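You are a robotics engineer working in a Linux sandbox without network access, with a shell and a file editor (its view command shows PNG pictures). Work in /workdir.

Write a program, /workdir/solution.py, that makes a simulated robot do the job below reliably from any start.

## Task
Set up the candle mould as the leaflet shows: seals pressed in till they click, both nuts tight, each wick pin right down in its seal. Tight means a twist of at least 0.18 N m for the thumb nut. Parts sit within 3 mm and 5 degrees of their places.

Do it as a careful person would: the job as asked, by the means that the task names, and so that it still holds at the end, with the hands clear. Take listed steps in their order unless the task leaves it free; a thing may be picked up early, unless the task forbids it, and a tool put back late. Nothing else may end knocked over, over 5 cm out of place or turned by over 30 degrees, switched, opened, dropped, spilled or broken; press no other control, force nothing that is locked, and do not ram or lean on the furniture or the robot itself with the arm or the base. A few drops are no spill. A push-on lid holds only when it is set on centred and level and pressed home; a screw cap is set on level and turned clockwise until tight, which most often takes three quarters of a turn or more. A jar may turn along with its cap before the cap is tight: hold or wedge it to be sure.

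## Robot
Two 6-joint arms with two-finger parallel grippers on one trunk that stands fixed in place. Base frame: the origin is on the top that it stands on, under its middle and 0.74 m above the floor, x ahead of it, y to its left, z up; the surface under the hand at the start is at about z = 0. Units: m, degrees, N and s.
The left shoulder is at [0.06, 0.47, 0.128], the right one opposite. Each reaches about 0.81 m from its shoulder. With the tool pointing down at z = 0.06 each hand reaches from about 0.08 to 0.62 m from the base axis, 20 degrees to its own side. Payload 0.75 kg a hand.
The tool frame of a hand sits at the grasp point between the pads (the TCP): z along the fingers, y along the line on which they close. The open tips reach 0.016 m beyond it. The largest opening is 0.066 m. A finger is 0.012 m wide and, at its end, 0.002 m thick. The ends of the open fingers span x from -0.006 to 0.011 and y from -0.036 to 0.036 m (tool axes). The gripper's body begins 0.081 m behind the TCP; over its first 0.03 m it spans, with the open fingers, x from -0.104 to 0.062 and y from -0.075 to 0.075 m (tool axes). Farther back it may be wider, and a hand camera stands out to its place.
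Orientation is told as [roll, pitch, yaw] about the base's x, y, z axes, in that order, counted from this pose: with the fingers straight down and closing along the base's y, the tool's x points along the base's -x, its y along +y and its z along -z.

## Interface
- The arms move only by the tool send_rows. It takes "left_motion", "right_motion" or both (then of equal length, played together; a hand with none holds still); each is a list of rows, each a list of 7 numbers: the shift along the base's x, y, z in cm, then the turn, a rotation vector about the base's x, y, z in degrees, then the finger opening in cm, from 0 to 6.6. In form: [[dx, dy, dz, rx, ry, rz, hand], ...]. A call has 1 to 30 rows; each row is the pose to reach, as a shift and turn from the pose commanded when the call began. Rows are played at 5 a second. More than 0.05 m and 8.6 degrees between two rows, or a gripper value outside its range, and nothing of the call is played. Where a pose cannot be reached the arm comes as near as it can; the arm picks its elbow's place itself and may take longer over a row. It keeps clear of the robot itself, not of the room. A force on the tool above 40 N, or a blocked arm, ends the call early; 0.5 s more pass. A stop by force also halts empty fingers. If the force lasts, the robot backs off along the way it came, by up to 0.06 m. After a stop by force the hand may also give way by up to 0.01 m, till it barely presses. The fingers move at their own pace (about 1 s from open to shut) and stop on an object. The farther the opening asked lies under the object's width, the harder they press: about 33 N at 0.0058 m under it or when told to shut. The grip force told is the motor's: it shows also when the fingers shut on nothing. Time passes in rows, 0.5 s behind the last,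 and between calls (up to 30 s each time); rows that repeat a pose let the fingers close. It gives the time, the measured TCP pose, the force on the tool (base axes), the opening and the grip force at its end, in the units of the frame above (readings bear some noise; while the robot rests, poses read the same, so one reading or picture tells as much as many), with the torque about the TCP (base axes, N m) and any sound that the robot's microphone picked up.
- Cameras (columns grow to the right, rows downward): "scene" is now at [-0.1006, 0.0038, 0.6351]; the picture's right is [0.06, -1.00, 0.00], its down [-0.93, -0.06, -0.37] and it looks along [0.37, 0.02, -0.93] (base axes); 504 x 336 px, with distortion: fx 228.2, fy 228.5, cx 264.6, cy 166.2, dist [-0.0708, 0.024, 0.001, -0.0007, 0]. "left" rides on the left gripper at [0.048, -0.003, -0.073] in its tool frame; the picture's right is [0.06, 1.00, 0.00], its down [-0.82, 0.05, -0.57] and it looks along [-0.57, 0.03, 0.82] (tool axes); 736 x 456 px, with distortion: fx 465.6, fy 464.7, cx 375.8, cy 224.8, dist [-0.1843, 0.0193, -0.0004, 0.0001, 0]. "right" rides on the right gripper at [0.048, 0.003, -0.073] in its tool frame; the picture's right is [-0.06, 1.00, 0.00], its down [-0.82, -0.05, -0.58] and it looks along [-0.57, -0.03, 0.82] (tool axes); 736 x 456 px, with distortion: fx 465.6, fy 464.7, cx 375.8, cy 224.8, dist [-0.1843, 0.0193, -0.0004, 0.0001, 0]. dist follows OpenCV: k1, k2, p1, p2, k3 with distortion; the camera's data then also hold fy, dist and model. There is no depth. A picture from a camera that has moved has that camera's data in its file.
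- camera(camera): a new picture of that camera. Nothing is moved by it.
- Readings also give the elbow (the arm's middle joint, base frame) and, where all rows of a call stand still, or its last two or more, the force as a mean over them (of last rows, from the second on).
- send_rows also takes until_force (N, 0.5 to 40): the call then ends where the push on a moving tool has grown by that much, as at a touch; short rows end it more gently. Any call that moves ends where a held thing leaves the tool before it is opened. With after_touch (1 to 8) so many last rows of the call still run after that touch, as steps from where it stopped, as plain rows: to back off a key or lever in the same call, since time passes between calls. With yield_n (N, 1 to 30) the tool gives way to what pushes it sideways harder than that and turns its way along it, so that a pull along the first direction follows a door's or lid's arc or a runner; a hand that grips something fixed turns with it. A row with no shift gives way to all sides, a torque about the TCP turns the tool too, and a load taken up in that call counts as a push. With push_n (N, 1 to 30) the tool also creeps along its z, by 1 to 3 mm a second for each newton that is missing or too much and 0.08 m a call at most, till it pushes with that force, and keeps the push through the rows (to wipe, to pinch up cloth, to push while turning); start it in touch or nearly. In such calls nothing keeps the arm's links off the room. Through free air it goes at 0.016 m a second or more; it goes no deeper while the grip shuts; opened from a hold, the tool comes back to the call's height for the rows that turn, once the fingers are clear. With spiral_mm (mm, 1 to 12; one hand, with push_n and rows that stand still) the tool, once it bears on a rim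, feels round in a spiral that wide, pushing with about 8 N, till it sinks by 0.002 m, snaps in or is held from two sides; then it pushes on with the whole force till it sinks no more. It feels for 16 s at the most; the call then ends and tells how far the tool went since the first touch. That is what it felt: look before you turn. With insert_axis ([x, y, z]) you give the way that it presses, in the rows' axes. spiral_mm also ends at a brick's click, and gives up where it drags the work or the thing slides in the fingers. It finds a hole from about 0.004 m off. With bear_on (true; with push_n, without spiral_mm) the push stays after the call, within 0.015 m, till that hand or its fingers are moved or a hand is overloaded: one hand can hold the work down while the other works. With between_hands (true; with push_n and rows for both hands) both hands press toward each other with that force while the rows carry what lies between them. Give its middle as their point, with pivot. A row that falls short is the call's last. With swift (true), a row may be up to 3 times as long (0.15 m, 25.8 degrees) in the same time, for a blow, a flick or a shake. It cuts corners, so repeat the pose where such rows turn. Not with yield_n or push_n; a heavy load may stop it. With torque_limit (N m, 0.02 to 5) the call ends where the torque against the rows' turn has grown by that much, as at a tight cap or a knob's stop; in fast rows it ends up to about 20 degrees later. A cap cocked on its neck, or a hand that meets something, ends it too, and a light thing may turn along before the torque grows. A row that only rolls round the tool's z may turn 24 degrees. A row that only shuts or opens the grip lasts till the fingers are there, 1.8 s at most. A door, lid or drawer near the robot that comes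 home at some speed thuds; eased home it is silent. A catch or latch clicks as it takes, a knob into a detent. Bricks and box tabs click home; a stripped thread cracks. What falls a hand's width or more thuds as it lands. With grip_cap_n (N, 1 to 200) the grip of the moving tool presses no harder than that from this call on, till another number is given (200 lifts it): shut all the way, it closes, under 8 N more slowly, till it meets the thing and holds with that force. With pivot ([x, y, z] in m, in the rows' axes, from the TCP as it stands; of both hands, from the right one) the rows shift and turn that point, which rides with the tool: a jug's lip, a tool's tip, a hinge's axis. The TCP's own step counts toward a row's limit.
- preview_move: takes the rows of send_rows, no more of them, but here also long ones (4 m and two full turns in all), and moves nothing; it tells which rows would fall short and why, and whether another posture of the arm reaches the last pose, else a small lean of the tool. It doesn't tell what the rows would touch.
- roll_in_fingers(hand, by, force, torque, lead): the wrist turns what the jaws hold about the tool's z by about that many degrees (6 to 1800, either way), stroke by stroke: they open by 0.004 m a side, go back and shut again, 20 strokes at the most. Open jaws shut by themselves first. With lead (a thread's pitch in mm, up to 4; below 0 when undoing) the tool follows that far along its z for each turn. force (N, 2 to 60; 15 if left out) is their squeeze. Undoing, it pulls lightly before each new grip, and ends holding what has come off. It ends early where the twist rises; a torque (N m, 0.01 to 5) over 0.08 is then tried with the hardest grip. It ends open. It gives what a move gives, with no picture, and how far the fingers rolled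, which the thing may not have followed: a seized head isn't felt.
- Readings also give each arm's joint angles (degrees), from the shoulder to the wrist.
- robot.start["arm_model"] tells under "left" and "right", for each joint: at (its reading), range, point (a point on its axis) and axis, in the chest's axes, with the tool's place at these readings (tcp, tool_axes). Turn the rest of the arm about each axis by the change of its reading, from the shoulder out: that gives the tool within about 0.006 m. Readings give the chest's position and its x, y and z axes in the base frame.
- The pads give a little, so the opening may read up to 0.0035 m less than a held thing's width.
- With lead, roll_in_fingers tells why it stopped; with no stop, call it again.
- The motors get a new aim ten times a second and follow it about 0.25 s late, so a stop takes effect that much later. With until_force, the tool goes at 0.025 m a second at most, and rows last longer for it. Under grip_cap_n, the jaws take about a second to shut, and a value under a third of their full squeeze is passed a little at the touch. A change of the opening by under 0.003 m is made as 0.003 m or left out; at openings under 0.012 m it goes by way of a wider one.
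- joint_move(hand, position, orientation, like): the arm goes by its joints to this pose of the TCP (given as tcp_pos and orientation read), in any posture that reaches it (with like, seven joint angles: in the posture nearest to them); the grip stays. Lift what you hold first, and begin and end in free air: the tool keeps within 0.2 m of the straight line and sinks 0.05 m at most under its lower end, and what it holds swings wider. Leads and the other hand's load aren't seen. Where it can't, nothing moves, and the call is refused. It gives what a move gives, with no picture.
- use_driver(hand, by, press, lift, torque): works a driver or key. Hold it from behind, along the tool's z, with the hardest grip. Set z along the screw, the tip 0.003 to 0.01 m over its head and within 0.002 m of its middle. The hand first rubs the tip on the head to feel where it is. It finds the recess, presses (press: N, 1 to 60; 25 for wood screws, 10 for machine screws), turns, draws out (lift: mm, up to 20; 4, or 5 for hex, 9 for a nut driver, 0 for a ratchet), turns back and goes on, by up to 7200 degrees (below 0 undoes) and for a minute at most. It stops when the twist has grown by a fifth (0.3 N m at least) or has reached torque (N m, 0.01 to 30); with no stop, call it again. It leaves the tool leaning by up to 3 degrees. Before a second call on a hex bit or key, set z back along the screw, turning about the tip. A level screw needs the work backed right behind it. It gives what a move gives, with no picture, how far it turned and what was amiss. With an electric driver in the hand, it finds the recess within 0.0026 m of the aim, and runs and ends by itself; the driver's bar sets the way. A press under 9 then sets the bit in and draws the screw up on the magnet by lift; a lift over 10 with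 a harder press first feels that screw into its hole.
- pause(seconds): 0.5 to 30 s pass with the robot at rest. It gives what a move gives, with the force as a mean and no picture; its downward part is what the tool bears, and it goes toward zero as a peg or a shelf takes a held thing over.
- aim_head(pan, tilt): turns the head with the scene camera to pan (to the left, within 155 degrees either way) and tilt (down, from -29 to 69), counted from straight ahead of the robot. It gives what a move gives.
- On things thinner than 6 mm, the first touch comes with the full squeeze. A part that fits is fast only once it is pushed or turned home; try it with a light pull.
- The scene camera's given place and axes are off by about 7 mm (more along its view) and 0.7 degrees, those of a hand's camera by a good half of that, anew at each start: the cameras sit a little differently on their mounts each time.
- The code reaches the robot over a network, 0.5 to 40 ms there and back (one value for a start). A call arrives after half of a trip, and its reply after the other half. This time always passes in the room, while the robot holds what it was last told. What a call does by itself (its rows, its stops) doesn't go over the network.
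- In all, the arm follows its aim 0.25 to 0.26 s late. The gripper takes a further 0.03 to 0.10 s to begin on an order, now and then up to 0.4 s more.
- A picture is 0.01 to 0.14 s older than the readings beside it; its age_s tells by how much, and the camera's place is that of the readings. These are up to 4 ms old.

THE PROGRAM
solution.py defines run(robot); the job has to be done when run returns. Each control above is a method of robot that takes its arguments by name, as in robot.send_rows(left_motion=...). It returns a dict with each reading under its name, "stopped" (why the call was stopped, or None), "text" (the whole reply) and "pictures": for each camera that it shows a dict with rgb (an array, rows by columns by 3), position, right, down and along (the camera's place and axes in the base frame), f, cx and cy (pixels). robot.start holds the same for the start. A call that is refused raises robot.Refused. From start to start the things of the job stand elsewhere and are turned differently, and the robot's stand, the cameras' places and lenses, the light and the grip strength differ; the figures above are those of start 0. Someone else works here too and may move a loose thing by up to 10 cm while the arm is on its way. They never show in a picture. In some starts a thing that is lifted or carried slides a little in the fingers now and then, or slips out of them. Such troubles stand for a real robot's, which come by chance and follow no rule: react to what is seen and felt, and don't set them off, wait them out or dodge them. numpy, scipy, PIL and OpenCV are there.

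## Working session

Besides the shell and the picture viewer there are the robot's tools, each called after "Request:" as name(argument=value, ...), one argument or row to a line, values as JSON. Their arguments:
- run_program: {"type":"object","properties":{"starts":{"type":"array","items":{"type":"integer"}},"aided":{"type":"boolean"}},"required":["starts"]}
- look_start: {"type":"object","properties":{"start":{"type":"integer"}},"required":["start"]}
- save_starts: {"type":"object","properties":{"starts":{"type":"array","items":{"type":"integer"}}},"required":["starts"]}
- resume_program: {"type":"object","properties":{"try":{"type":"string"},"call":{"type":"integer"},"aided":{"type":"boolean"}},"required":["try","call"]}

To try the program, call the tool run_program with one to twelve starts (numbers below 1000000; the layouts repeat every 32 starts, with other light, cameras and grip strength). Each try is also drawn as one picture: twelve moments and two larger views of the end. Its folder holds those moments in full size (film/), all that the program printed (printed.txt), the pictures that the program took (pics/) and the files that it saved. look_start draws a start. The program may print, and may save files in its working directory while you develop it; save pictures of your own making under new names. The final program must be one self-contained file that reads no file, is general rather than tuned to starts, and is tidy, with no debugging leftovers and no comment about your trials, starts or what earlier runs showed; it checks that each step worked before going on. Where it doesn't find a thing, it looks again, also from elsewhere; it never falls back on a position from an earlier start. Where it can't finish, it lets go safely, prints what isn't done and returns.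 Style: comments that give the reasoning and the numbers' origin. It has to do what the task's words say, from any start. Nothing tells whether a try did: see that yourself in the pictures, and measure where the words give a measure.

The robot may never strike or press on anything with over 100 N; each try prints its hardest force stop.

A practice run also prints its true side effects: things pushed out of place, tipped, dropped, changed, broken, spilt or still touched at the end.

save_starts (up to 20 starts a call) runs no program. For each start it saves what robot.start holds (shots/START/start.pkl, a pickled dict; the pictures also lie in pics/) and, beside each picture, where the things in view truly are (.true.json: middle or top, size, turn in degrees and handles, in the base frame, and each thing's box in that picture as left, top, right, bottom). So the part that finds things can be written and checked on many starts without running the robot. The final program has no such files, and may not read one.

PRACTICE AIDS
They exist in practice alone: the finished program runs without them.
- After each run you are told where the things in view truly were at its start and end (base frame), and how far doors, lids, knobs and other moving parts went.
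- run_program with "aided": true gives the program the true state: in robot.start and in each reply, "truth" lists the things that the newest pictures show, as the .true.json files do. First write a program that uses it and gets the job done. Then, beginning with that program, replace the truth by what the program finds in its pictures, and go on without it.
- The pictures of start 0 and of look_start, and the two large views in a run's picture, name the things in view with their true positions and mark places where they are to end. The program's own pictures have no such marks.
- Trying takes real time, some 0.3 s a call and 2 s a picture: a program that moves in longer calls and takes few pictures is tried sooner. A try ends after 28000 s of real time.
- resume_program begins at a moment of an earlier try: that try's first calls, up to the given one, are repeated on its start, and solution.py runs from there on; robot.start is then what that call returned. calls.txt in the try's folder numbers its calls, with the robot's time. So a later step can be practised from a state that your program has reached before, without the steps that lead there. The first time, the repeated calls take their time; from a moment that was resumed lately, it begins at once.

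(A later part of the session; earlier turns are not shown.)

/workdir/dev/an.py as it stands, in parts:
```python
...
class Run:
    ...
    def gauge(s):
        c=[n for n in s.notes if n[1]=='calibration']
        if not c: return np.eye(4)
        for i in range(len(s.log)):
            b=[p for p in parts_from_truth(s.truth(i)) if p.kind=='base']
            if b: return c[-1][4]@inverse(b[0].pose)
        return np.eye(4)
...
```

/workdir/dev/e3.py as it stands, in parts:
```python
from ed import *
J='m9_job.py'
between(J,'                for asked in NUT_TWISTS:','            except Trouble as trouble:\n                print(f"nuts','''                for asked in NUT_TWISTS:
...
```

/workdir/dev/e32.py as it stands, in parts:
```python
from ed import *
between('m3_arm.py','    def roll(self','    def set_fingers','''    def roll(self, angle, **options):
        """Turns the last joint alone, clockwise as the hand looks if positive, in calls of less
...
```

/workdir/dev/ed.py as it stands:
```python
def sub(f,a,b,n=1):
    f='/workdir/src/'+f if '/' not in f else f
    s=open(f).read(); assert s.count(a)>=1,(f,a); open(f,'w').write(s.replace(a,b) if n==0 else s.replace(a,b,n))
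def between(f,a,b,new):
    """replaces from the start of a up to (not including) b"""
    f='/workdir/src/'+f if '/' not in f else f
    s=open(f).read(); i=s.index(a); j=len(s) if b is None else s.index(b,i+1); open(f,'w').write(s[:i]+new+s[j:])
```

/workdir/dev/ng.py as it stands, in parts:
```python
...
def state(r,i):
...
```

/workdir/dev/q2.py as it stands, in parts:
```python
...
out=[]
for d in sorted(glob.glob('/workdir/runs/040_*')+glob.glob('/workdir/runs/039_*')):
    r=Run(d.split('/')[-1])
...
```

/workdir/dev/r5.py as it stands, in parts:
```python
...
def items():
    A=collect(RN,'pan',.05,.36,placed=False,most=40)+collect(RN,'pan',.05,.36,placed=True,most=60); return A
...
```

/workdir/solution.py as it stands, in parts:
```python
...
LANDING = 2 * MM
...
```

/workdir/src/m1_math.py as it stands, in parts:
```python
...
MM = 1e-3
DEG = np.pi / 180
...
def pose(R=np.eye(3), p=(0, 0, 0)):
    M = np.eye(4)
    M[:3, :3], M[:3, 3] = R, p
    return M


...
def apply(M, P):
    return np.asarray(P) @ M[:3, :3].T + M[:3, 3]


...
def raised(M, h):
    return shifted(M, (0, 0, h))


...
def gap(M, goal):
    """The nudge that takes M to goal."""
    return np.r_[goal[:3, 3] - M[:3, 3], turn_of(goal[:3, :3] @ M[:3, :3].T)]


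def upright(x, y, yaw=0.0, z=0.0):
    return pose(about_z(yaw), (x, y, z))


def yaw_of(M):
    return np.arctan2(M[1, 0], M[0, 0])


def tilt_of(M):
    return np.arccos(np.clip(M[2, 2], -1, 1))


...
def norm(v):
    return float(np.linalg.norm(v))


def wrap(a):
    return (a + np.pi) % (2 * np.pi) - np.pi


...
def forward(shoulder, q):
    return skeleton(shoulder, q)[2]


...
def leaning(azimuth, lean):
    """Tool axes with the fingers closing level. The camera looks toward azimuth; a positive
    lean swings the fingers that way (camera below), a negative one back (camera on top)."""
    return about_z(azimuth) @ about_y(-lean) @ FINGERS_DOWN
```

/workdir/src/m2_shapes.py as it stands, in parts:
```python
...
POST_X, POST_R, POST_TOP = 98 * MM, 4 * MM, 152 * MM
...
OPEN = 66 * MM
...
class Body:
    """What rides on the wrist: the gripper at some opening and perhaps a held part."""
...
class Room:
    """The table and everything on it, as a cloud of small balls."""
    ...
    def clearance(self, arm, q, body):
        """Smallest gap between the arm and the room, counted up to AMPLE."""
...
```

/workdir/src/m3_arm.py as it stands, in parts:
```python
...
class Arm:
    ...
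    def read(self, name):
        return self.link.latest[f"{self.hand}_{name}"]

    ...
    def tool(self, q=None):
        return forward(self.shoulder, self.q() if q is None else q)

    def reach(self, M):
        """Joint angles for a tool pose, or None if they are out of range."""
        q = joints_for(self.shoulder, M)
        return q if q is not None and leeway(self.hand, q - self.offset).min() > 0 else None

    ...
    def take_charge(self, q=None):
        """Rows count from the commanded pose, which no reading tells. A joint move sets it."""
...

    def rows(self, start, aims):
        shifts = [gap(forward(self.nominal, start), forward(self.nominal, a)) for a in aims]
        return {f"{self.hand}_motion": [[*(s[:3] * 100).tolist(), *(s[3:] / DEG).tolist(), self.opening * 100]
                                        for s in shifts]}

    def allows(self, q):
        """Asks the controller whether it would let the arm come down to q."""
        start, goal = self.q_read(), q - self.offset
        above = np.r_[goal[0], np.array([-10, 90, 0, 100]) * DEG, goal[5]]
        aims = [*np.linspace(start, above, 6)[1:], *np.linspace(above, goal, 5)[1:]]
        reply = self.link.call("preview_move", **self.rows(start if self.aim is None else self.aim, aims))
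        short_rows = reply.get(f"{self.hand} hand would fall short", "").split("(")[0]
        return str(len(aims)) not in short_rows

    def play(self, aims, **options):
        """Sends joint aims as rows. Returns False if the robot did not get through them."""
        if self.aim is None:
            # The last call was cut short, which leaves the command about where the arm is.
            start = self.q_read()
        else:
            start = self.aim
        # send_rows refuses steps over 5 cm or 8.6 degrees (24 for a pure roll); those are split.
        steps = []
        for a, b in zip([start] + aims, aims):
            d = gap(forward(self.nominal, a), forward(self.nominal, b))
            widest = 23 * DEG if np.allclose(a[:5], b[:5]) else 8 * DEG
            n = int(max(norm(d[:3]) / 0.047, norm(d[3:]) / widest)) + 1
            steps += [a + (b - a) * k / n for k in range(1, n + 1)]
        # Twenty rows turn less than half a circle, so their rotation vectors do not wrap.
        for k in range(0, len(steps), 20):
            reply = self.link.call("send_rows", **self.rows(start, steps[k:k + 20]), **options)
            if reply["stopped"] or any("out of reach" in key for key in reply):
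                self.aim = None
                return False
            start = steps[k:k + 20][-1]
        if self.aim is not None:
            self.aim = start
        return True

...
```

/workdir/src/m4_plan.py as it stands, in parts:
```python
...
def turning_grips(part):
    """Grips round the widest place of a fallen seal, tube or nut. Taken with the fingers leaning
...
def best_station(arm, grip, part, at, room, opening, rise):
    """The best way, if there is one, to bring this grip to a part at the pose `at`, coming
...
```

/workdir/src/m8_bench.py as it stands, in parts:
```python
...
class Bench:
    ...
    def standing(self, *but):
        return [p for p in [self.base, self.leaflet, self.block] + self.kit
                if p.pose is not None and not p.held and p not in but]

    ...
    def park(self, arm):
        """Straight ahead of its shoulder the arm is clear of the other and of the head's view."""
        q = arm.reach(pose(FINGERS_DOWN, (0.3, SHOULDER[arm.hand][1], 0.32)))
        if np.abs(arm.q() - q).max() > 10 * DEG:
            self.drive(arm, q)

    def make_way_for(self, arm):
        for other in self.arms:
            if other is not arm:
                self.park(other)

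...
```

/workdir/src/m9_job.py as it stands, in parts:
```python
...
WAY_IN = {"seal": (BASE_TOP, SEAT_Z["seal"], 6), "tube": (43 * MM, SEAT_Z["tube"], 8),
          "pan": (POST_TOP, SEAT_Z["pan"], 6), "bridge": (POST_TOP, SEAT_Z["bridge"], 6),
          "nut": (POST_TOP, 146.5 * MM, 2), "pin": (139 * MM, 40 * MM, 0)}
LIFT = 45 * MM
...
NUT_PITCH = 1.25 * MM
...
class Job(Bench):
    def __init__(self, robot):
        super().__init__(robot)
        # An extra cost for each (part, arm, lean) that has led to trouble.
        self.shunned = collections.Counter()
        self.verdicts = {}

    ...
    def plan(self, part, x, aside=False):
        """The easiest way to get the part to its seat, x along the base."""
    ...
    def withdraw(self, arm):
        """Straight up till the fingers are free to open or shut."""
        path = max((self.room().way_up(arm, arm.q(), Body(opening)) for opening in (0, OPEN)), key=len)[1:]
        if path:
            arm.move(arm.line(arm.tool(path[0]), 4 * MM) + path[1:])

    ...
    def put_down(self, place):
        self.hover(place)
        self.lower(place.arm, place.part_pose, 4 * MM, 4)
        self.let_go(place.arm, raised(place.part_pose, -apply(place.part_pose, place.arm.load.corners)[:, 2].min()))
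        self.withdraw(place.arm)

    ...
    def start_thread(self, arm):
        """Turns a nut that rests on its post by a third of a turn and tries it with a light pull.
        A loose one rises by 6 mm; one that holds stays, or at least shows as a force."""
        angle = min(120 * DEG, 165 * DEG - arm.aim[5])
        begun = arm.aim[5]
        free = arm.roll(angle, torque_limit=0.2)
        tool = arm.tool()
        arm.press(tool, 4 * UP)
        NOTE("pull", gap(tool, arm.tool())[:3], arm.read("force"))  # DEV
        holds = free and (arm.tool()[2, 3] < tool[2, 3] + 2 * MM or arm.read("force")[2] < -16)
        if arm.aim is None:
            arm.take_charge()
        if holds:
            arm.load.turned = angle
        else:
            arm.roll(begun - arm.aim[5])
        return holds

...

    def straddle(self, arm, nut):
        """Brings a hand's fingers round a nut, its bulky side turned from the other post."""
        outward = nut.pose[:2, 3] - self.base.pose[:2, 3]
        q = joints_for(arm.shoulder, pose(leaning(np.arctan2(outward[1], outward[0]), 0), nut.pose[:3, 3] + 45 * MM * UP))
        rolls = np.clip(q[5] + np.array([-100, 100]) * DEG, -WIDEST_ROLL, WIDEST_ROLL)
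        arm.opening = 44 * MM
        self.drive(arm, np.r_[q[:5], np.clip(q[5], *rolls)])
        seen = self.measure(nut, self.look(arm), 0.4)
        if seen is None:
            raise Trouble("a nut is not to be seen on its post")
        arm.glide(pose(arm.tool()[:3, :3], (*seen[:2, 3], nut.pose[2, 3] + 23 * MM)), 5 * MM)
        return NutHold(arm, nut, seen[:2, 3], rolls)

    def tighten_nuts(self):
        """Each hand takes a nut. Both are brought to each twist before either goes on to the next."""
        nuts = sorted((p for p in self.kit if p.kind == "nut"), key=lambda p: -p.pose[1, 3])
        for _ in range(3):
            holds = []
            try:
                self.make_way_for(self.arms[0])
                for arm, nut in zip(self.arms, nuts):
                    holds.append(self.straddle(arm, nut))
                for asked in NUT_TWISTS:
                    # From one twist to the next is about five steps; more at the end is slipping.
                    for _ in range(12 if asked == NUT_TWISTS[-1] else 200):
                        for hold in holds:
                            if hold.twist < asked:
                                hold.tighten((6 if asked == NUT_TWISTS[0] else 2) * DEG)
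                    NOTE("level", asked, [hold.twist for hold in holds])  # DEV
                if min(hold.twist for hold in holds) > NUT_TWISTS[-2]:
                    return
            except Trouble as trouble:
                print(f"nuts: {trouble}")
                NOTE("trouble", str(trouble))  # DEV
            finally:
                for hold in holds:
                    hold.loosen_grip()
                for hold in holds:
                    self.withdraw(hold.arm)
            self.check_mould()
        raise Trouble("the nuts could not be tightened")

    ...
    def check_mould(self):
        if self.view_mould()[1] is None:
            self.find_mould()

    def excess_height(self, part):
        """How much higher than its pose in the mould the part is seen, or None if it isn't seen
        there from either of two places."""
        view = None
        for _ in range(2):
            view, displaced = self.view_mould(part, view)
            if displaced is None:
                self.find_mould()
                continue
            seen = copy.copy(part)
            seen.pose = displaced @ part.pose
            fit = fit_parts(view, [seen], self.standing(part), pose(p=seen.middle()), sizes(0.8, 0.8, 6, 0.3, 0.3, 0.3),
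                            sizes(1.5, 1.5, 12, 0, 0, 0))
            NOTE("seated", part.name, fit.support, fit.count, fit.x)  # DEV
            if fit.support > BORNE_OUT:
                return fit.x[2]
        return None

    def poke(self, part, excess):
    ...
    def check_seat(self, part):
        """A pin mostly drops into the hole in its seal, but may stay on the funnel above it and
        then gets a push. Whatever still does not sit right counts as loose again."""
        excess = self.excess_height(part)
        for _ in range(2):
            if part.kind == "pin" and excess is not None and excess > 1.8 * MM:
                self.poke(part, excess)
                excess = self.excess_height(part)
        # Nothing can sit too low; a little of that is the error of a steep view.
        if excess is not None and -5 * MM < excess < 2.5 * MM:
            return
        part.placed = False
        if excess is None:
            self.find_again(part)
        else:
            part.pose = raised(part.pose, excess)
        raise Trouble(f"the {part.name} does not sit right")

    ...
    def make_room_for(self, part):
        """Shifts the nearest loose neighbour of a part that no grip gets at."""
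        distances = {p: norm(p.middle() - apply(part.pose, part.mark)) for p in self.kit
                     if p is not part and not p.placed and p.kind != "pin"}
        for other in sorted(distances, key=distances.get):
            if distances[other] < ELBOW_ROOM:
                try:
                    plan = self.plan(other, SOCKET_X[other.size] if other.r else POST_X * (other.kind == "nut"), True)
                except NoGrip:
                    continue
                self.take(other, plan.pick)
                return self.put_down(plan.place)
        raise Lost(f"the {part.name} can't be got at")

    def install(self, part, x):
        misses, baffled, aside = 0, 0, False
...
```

```bash
cd /workdir/dev; cat > q3.py <<'EOF'
from ng import *
r=Run('040_start112'); job,j=state(r,415)
for p in job.standing(): print('    ',p.name,(apply(p.pose,p.mark)*1000).round(0),'tilt %.0f'%(tilt_of(p.pose)/DEG),'yaw %.0f'%(yaw_of(p.pose)/DEG))
for n in r.notes:
    if n[1]=='measure' and n[0] in(446,466,483,880): print(n[0],n[6].round(3))
for i in range(440,482):
    e=r.log[i]
    if e[0]=='preview_move': print(i,{k:v for k,v in e[2].items() if 'short' in k or 'text' ==k})
EOF
python3 q3.py | cut -c1-600
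```

```text
     base [256.  22.  76.] tilt 0 yaw -90
     leaflet [548.  29. 133.] tilt 30 yaw -93
     block [387. 290.  19.] tilt 0 yaw 90
     small seal [256.  78.  29.] tilt 0 yaw -90
     medium seal [256.  29.  29.] tilt 0 yaw -90
     large seal [256. -28.  29.] tilt 0 yaw -90
     small tube [256.  78.  69.] tilt 0 yaw -90
     medium tube [256.  29.  69.] tilt 0 yaw -90
     large tube [256. -28.  69.] tilt 0 yaw -90
     pan [256.  22. 112.] tilt 0 yaw -90
     bridge [256.  22. 131.] tilt 0 yaw -90
     nut [256. -76. 148.] tilt 0 yaw -90
     nut [354.  94.   8.] tilt 0 yaw 0
     pin [387. 291. 128.] tilt 0 yaw -0
     pin [387. 245. 128.] tilt 0 yaw -0
     pin [387. 335. 128.] tilt 0 yaw 0
446 [[-0.   -1.    0.02  0.41]
 [-0.    0.02  1.    0.1 ]
 [-1.   -0.   -0.    0.01]
 [ 0.    0.    0.    1.  ]]
466 [[-0.   -0.5   0.87  0.36]
 [-0.    0.87  0.5   0.11]
 [-1.    0.   -0.    0.01]
 [ 0.    0.    0.    1.  ]]
483 [[-0.   -0.49  0.87  0.36]
 [-0.    0.87  0.49  0.11]
 [-1.   -0.   -0.    0.01]
 [ 0.    0.    0.    1.  ]]
880 [[-0.   -0.51  0.86  0.36]
 [-0.    0.86  0.51  0.11]
 [-1.    0.   -0.    0.01]
 [ 0.    0.    0.    1.  ]]
443 {}
444 {}
462 {'left hand would fall short': 'row 5, 6, 7, 8, 9 (row 5: joint 6 at its end (1 is at the shoulder); short by 0.009 m and 57.0 degrees; another posture of the arm reaches the last pose)'}
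463 {'left hand would fall short': 'row 5, 6, 7, 8, 9 (row 5: joint 6 at its end (1 is at the shoulder); short by 0.009 m and 55.0 degrees; another posture of the arm reaches the last pose)'}
464 {}
```

```bash
cd /workdir/dev; cat > q3.py <<'EOF'
from ng import *
r=Run('040_start112'); job,j=state(r,415)
for p in job.kit:
    if p.kind!='pin' and p.pose[2,3]>0.01: p.placed=True
nut=next(p for p in job.kit if p.kind=='nut' and not p.placed)
nut.pose=[n for n in r.notes if n[1]=='measure' and n[0]==483][0][6]
room=job.room(nut); goal=job.base.pose@upright(-POST_X,0,0,.1465)
print('picks')
for arm in job.arms:
    for g in turning_grips(nut):
        s=best_station(arm,g,nut,nut.pose,room,g.wide,LIFT)
        if s: print(arm.hand,g.lean,'%.1f'%s.cost,(arm.reach(s.tool)/DEG).round(0))
import inspect
src=inspect.getsource(Job.plan) if 0 else None
for i in range(453,466):
    e=r.log[i]; print(i,e[0],{k:v for k,v in e[2].items() if 'short' in k})
EOF
python3 q3.py | cut -c1-300
```

```text
picks
left -40 0.7 [-32.  48.  68. -42.  92. 128.]
left -45 0.6 [-33.  45.  70. -39.  89. 127.]
left -50 0.6 [-34.  43.  72. -35.  86. 126.]
left -55 0.6 [-36.  41.  74. -32.  82. 124.]
left -60 0.6 [-37.  39.  76. -28.  79. 122.]
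left 75 0.3 [-42.  34.  80. -15.  70. -66.]
left -75 0.4 [-43.  34.  81. -15.  70. 113.]
left 90 0.2 [-49.  31.  84.   0.  64. -78.]
left 105 3.4 [-55.  30.  87.  17.  62. -93.]
453 camera {}
454 send_rows {}
455 send_rows {}
456 send_rows {}
457 send_rows {}
458 send_rows {}
459 send_rows {}
460 send_rows {}
461 send_rows {}
462 preview_move {'left hand would fall short': 'row 5, 6, 7, 8, 9 (row 5: joint 6 at its end (1 is at the shoulder); short by 0.009 m and 57.0 degrees; another posture of the arm reaches the last pose)'}
463 preview_move {'left hand would fall short': 'row 5, 6, 7, 8, 9 (row 5: joint 6 at its end (1 is at the shoulder); short by 0.009 m and 55.0 degrees; another posture of the arm reaches the last pose)'}
464 preview_move {}
465 send_rows {}
```

```bash
cd /workdir/dev; cat > q4.py <<'EOF'
from an import *
import re
C=collections.Counter(); tot=0
for d in sorted(glob.glob('/workdir/runs/03[5-9]_*')+glob.glob('/workdir/runs/040_*')):
    try: r=Run(d.split('/')[-1])
    except Exception: continue
    for i,e in enumerate(r.log):
        if e[0]=='preview_move':
            tot+=1
            rows=np.array(next(iter(e[1].values()))); jump=np.linalg.norm(np.diff(np.vstack([np.zeros(3),rows[:,3:6]]),axis=0),axis=1).max()
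            t=[v for k,v in e[2].items() if 'short' in k]
            key=re.sub(r'short by.*|row \d+: ','',t[0]) if t else 'ok'
            C[(jump>200,key)]+=1
for k,v in sorted(C.items()): print(k,v)
print(tot)
EOF
python3 q4.py | cut -c1-200; grep -n "def gap" -A8 ../src/m1_math.py
```

```text
(np.False_, 'ok') 1960
(np.True_, 'ok') 4
(np.True_, 'row 3, 4, 5, 6, 7, 8, 9 (joint 6 at its end (1 is at the shoulder); ') 1
(np.True_, "row 4 (the arm would meet the robot's body; ") 1
(np.True_, 'row 4, 5, 6, 7, 8, 9 (joint 6 at its end (1 is at the shoulder); ') 44
(np.True_, "row 4, 5, 6, 7, 8, 9 (the arm would meet the robot's body; ") 1
(np.True_, "row 4, 9 (the arm would meet the robot's body; ") 3
(np.True_, 'row 5, 6, 7 (joint 6 at its end (1 is at the shoulder); ') 4
(np.True_, 'row 5, 6, 7, 8 (joint 6 at its end (1 is at the shoulder); ') 55
(np.True_, 'row 5, 6, 7, 8, 9 (joint 5 at its end (1 is at the shoulder); ') 1
(np.True_, 'row 5, 6, 7, 8, 9 (joint 5, 6 at its end (1 is at the shoulder); ') 2
(np.True_, 'row 5, 6, 7, 8, 9 (joint 6 at its end (1 is at the shoulder); ') 261
(np.True_, 'row 7, 8, 9 (joint 6 at its end (1 is at the shoulder); ') 28
(np.True_, 'row 8, 9 (joint 6 at its end (1 is at the shoulder); ') 53
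(np.True_, 'row 9 (joint 4 at its end (1 is at the shoulder); ') 55
(np.True_, 'row 9 (joint 6 at its end (1 is at the shoulder); ') 127
(np.True_, "row 9 (the arm can't take that pose from this posture; ") 9
(np.True_, "row 9 (the arm would meet the robot's body; ") 22
2631
100:def gap(M, goal):
101-    """The nudge that takes M to goal."""
102-    return np.r_[goal[:3, 3] - M[:3, 3], turn_of(goal[:3, :3] @ M[:3, :3].T)]
103-
104-
105-def upright(x, y, yaw=0.0, z=0.0):
106-    return pose(about_z(yaw), (x, y, z))
107-
108-
```

```bash
cd /workdir; cp -r src src_old10; cd dev; cat > /tmp/e.py <<'EOF'
import sys; sys.path.insert(0,'/workdir/dev')
from ed import *
between('m3_arm.py','    def rows(self, start, aims):','    def allows(self, q):','''    def rows(self, start, aims):
        """Past half a circle the rotation vector has to grow on, or the wrist would swing back."""
        rows, turn = [], np.zeros(3)
        for aim in aims:
            shift, short = np.split(gap(forward(self.nominal, start), forward(self.nominal, aim)), 2)
            long = short * (1 - 2 * np.pi / max(norm(short), 1e-9))
            turn = short if norm(short - turn) <= norm(long - turn) else long
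            rows.append([*(shift * 100).tolist(), *(turn / DEG).tolist(), self.opening * 100])
        return {f"{self.hand}_motion": rows}

''')
sub('m3_arm.py','''        # Twenty rows turn less than half a circle, so their rotation vectors do not wrap.
''','''        # Twenty rows turn less than half a circle, within which rotation vectors blend well.
''')
sub('m9_job.py','''        A loose one rises by 6 mm; one that holds stays, or at least shows as a force."""''','''        One that holds gives by 0.6 mm at most; a loose one rises by 2 to 7 mm, as the joints' friction lets it."""''')
sub('m9_job.py','''        holds = free and (arm.tool()[2, 3] < tool[2, 3] + 2 * MM or arm.read("force")[2] < -16)''','''        holds = free and arm.tool()[2, 3] < tool[2, 3] + 1.2 * MM''')
sub('m9_job.py','''    def straddle(self, arm, nut):''','''    def gauge(self, nut):
        """A nut whose thread took late stands higher than its turns tell, and the other would bear
        alone. A view shows that to 0.3 mm but may mistake an edge, so two have to agree."""
        high = list(itertools.takewhile(lambda excess: excess > 0.7 * MM, self.excess_heights(nut)))
        if len(high) == 2:
            nut.pose = raised(nut.pose, min(high))
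            nut.turned = (WAY_IN["nut"][1] - nut.pose[2, 3]) / NUT_PITCH * 2 * np.pi

    def straddle(self, arm, nut):''')
sub('m9_job.py','''                self.make_way_for(self.arms[0])
                for arm, nut in zip''','''                for nut in nuts:
                    self.gauge(nut)
                self.make_way_for(self.arms[0])
                for arm, nut in zip''')
sub('m9_job.py','''                    self.withdraw(hold.arm)
            self.check_mould()
''','''                    self.withdraw(hold.arm)
''')
sub('m9_job.py','''    def excess_height(self, part):
        """How much higher than its pose in the mould the part is seen, or None if it isn't seen
        there from either of two places."""''','''    def excess_heights(self, part):
        """How much higher than its pose in the mould the part is, as seen from one place and then
        from another. A view that doesn't show it there gives nothing."""''')
sub('m9_job.py','''                return fit.x[2]
        return None
''','''                yield fit.x[2]
''')
sub('m9_job.py','self.excess_height(part)','next(self.excess_heights(part), None)',0)
sub('m9_job.py','''                        self.put_down(plan.place)
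                        continue
''','''                        self.put_down(plan.place)
                        self.shunned[part, plan.place.arm, plan.place.grip.lean] += 1
                        continue
''')
sub('m9_job.py','''        # An extra cost for each (part, arm, lean) that has led to trouble.''','''        # An extra cost for each (part, arm, lean) that has been tried, so that no plan repeats for ever.''')
EOF
python3 /tmp/e.py; cat x16.py | head -40; cat ../build.py; cat devtail.py
```

```text
def main(robot):
    job=Job(robot); job.survey()
    rng=np.random.default_rng(int(abs(job.kit[0].pose[0,3])*1e6))
    def truths(part,near):
        T=job.link.latest.get('truth') or []; T=T if isinstance(T,list) else T['things']
        key={'seal':part.name,'tube':part.name.replace('tube','mould tube'),'nut':'thumb nut','pin':'wick pin'}[part.kind]
        return [(t['centre'],t['tilt']) for t in sorted([t for t in T if t['name']==key],key=lambda t:norm(near-t['centre']))[:1]]
    class Done(BaseException): pass
    state={}
    def put_in(place,misses):
        arm,part=place.arm,place.arm.load
        if not state['dropped']:
            room=job.room()
            for _ in range(20000):
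                p=np.r_[rng.uniform(.15,.5),rng.uniform(-.3,.35),rng.uniform(.05,.16)]
                tool=pose(leaning(rng.uniform(0,6.28),rng.uniform(-110,110)*DEG),p); q=arm.reach(tool)
                tilt=tilt_of(tool@inverse(arm.grasp))/DEG
                if q is None or not state['tilt'][0]<tilt<state['tilt'][1] or leeway(arm.hand,q).min()<.1: continue
                if room.has_space(np.array([[-.03,-.03,0],[.03,.03,0]]),upright(*p[:2])) and room.clearance(arm,q,arm.body())>.02: break
            else: print('no drop pose'); state['dropped']=True; return False
            job.go(arm,q); arm.set_fingers(arm.grip.wide); job.link.call('pause',seconds=1); arm.set_fingers(0); job.link.call('pause',seconds=2); state['dropped']=True
            job.overview(); print(len(robot.log),'DROP',part.name,'%.0f'%tilt,p*1000,truths(part,p)); raise Moved('staged')
        job.hover(place); print(len(robot.log),'READY',part.name,'lean',arm.grip.lean,'tilt %.0f'%(tilt_of(part.pose)/DEG),part.middle()*1000,truths(part,part.middle()))
        job.set_aside(arm); raise Done
    job.put_in=put_in
    order=[(0,(70,130)),(4,(60,120)),(8,(80,140)),(10,(60,120)),(2,(100,150)),(9,(80,140))]
    for i,tilts in order:
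        part=job.kit[i]; state.update(dropped=False,tilt=tilts)
        x=SOCKET_X[part.size] if part.r else {'nut':POST_X*(1 if part.pose[1,3]<job.base.pose[1,3] else -1),'pin':SOCKET_X[1]}.get(part.kind,0)
        try: job.install(part,x)
        except Done: job.overview(); print('   left at',truths(part,part.middle()))
        except Trouble as e:
            print('FAILED',part.name,e)
            for a in job.arms:
                if a.load: a.set_fingers(OPEN); a.load.held=False; a.load=None
            part.pose=upright(.8,.8)
import sys,glob,re
src='\n\n'.join(open(f).read() for f in sorted(glob.glob('/workdir/src/m*.py')))
if sys.argv[1]=='final':
    src='\n'.join(l for l in src.split('\n') if not l.endswith('# DEV'))
else:
    src='import os\nos.environ["OPENBLAS_NUM_THREADS"]="1"\n'+src+'\nmain=globals().get("run")\n'+open('/workdir/dev/devtail.py').read()+''.join(open('/workdir/dev/'+f).read() for f in sys.argv[2:])
open('/workdir/solution.py','w').write(src); compile(src,'solution.py','exec'); print(len(src.split('\n')),'lines')

# ---- development wrapper ----
import pickle, time, traceback, os, sys
np.set_printoptions(linewidth=250,suppress=True,precision=2)
class Rec:
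    def __init__(s,r):
        s.r=r; s.start=r.start; s.Refused=r.Refused; s.log=[('start',{},s.slim(r.start))]; s.notes=[]; s.trace=open('trace.txt','w')
    def slim(s,r):
        r={k:v for k,v in r.items() if k!='text'}
        if r.get('pictures'): r['pictures']={c:{k:v for k,v in p.items() if k!='rgb'} for c,p in r['pictures'].items()}
        return r
    def dump(s):
        pickle.dump((s.log,s.notes),open('log.pkl','wb'))
    def note(s,*a):
        s.notes.append((len(s.log)-1,)+a)
        if a[0] in('plan','find','trouble'): s.dump()
        if a[0] in('plan','trouble'): print(len(s.log)-1,a[:6],'cpu %.0f'%time.process_time(),file=s.trace,flush=True)
    def __getattr__(s,name):
        f=getattr(s.r,name)
        def g(**k):
            try: r=f(**k)
            except s.Refused as e: s.log.append((name,k,{'refused':str(e)})); print('REFUSED',name,e); raise
            s.log.append((name,k,s.slim(r)))
            if r.get('stopped') and 'torque grew' not in r['stopped']: print('  [%d]'%(len(s.log)-1),r['stopped'][:150])
            if r.get('heard') and r['heard']!='snap': print('  [%d] heard'%(len(s.log)-1),r['heard'])
            return r
        return g
def run(robot):
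    global NOTE
    rec=Rec(robot); t=time.time(); NOTE=rec.note
    try: main(rec)
    except Exception: traceback.print_exc(file=sys.stdout)
    finally:
        rec.dump(); print('real %.0f cpu %.0f calls %d'%(time.time()-t,time.process_time(),len(rec.log)))
```

```bash
cd /workdir/dev; cat > x17.py <<'EOF'

def main(robot):
    job=Job(robot); rng=np.random.default_rng(1); room=Room([])
    for arm in job.arms: arm.take_charge()
    for arm in job.arms: job.park(arm)
    C=collections.Counter()
    for arm in job.arms:
        for roll in(-150,150):
            q=arm.q(); q[5]=roll*DEG; arm.take_charge(q); n=0
            while n<40:
                p=np.r_[rng.uniform(0.0,.55),rng.uniform(-.4,.4),rng.uniform(.01,.16)]
                g=arm.reach(pose(leaning(rng.uniform(0,6.28),rng.uniform(-70,70)*DEG),p))
                if g is None or room.clearance(arm,g,Body(OPEN))<2*MM: continue
                n+=1; ok=arm.allows(g); e=robot.log[-1]; rows=np.array(next(iter(e[1].values()))); tot=np.linalg.norm(rows[:,3:6],axis=1).max()
                t=[v for k,v in e[2].items() if 'short' in k]; C[ok,int(tot//60)*60]+=1
                if t: print(arm.hand,ok,'tot %.0f'%tot,p,(g/DEG).round(0),t[0][:130])
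        job.park(arm)
    print(sorted(C.items()))
EOF
cd ..; python3 build.py dev x17.py
```

```text
2484 lines
```

Request:
run_program(
  starts=[0],
)

```text
start 0: the program ran to its end; ended at 37 s after 172 calls; force stops 0; side effects: none; picture: runs/041_start0/film.png
truly, at the start (base frame, m): small mould tube middle [0.332, 0.099, 0.038], turned -56.0 degrees; medium mould tube middle [0.269, 0.177, 0.038], turned 49.0 degrees; large mould tube middle [0.505, 0.273, 0.038], turned 147.0 degrees; pouring pan middle [0.03, -0.262, 0.011], turned -29.0 degrees; wick bridge middle [0.176, -0.35, 0.008], turned -90.0 degrees; wick pin middle [0.336, 0.284, 0.072], turned -90.0 degrees; wick pin middle [0.336, 0.24, 0.072], turned -90.0 degrees; wick pin middle [0.336, 0.194, 0.072], turned -90.0 degrees; small seal middle [0.06, 0.167, 0.014], turned 89.0 degrees; medium seal middle [-0.003, 0.341, 0.014], turned -164.0 degrees; large seal middle [0.156, 0.136, 0.014], turned -25.0 degrees; thumb nut middle [0.299, -0.17, 0.008], turned 157.0 degrees; thumb nut middle [0.275, -0.352, 0.008], turned 80.0 degrees; amber pane middle [0.285, -0.56, 0.044], turned 0.0 degrees; amber pane middle [0.285, -0.608, 0.044], turned 0.0 degrees; mould leaflet middle [0.484, -0.054, 0.133], turned -95.0 degrees
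truly, at the end (base frame, m): small mould tube middle [0.332, 0.099, 0.038], turned -56.0 degrees; medium mould tube middle [0.269, 0.177, 0.038], turned 49.0 degrees; large mould tube middle [0.505, 0.273, 0.038], turned 147.0 degrees; pouring pan middle [0.03, -0.262, 0.011], turned -29.0 degrees; wick bridge middle [0.176, -0.35, 0.008], turned -90.0 degrees; wick pin middle [0.336, 0.284, 0.072], turned -90.0 degrees; wick pin middle [0.336, 0.24, 0.072], turned -90.0 degrees; wick pin middle [0.336, 0.194, 0.072], turned -90.0 degrees; small seal middle [0.06, 0.167, 0.014], turned 89.0 degrees; medium seal middle [-0.003, 0.341, 0.014], turned -164.0 degrees; large seal middle [0.156, 0.136, 0.014], turned -25.0 degrees; thumb nut middle [0.299, -0.17, 0.008], turned 157.0 degrees; thumb nut middle [0.275, -0.352, 0.008], turned 80.0 degrees; amber pane middle [0.285, -0.56, 0.044], turned 0.0 degrees; amber pane middle [0.285, -0.608, 0.044], turned 0.0 degrees; grooved post middle [0.155, -0.561, 0.055], turned 90.0 degrees
left False tot 289 [0.24 0.08 0.08] [-60.  34.  71. -12.  98. 152.] row 5, 6, 7, 8, 9 (row 5: joint 6 at its end (1 is at the shoulder); short by 0.008 m and 31.0 degrees; another posture of the arm
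left False tot 302 [0.19 0.15 0.04] [-71.  -0. 130.   9.  35. 156.] row 5, 6, 7, 8, 9 (row 5: joint 6 at its end (1 is at the shoulder); short by 0.009 m and 27.0 degrees; another posture of the arm
left False tot 295 [0.25 0.15 0.14] [-55.  24.  79.  -8. 106. 164.] row 5, 6, 7, 8, 9 (row 5: joint 6 at its end (1 is at the shoulder); short by 0.006 m and 19.0 degrees; another posture of the arm
[((False, 240), 2), ((False, 300), 1), ((True, 0), 24), ((True, 60), 32), ((True, 120), 40), ((True, 180), 28), ((True, 240), 26), ((True, 300), 7)]
real 84 cpu 2 calls 173
```

```bash
cd /workdir; cat > /tmp/e.py <<'EOF'
import sys; sys.path.insert(0,'/workdir/dev')
from ed import *
sub('m3_arm.py','''        short_rows = reply.get(f"{self.hand} hand would fall short", "").split("(")[0]
        return str(len(aims)) not in short_rows
''','''        short_rows, _, reason = reply.get(f"{self.hand} hand would fall short", "").partition("(")
        # q is within the joints' ranges, so a joint at its end only means that the preview took a wrong turn.
        return str(len(aims)) not in short_rows or "at its end" in reason
''')
EOF
python3 /tmp/e.py; python3 build.py dev; python3 -m pyflakes solution.py 2>/dev/null | head; cd dev; cat > q5.py <<'EOF'
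from ng import *
r=Run('040_start112'); job,j=state(r,415)
for p in job.kit:
    if p.kind!='pin' and p.pose[2,3]>0.01: p.placed=True
nut=next(p for p in job.kit if p.kind=='nut' and not p.placed)
nut.pose=[n for n in r.notes if n[1]=='measure' and n[0]==423][0][6]
for k in range(6):
    p=job.plan(nut,-POST_X); print(p.place.arm.hand,p.place.grip.lean,'%.1f'%p.cost,p.final,p.place.part_pose[:3,3],tilt_of(p.place.part_pose)/DEG)
    if p.final: break
    nut.pose=raised(p.place.part_pose,-LANDING); job.shunned[nut,p.place.arm,p.place.grip.lean]+=1
EOF
python3 q5.py
```

```text
2467 lines
right 135 16.7 False [0.41 0.1  0.02] 90.0
left 90 16.0 False [0.36 0.11 0.02] 90.0
left -45 7.2 False [0.37 0.07 0.  ] 0.0
left 0 1.3 True [0.26 0.12 0.15] 0.0023066759868621556
```

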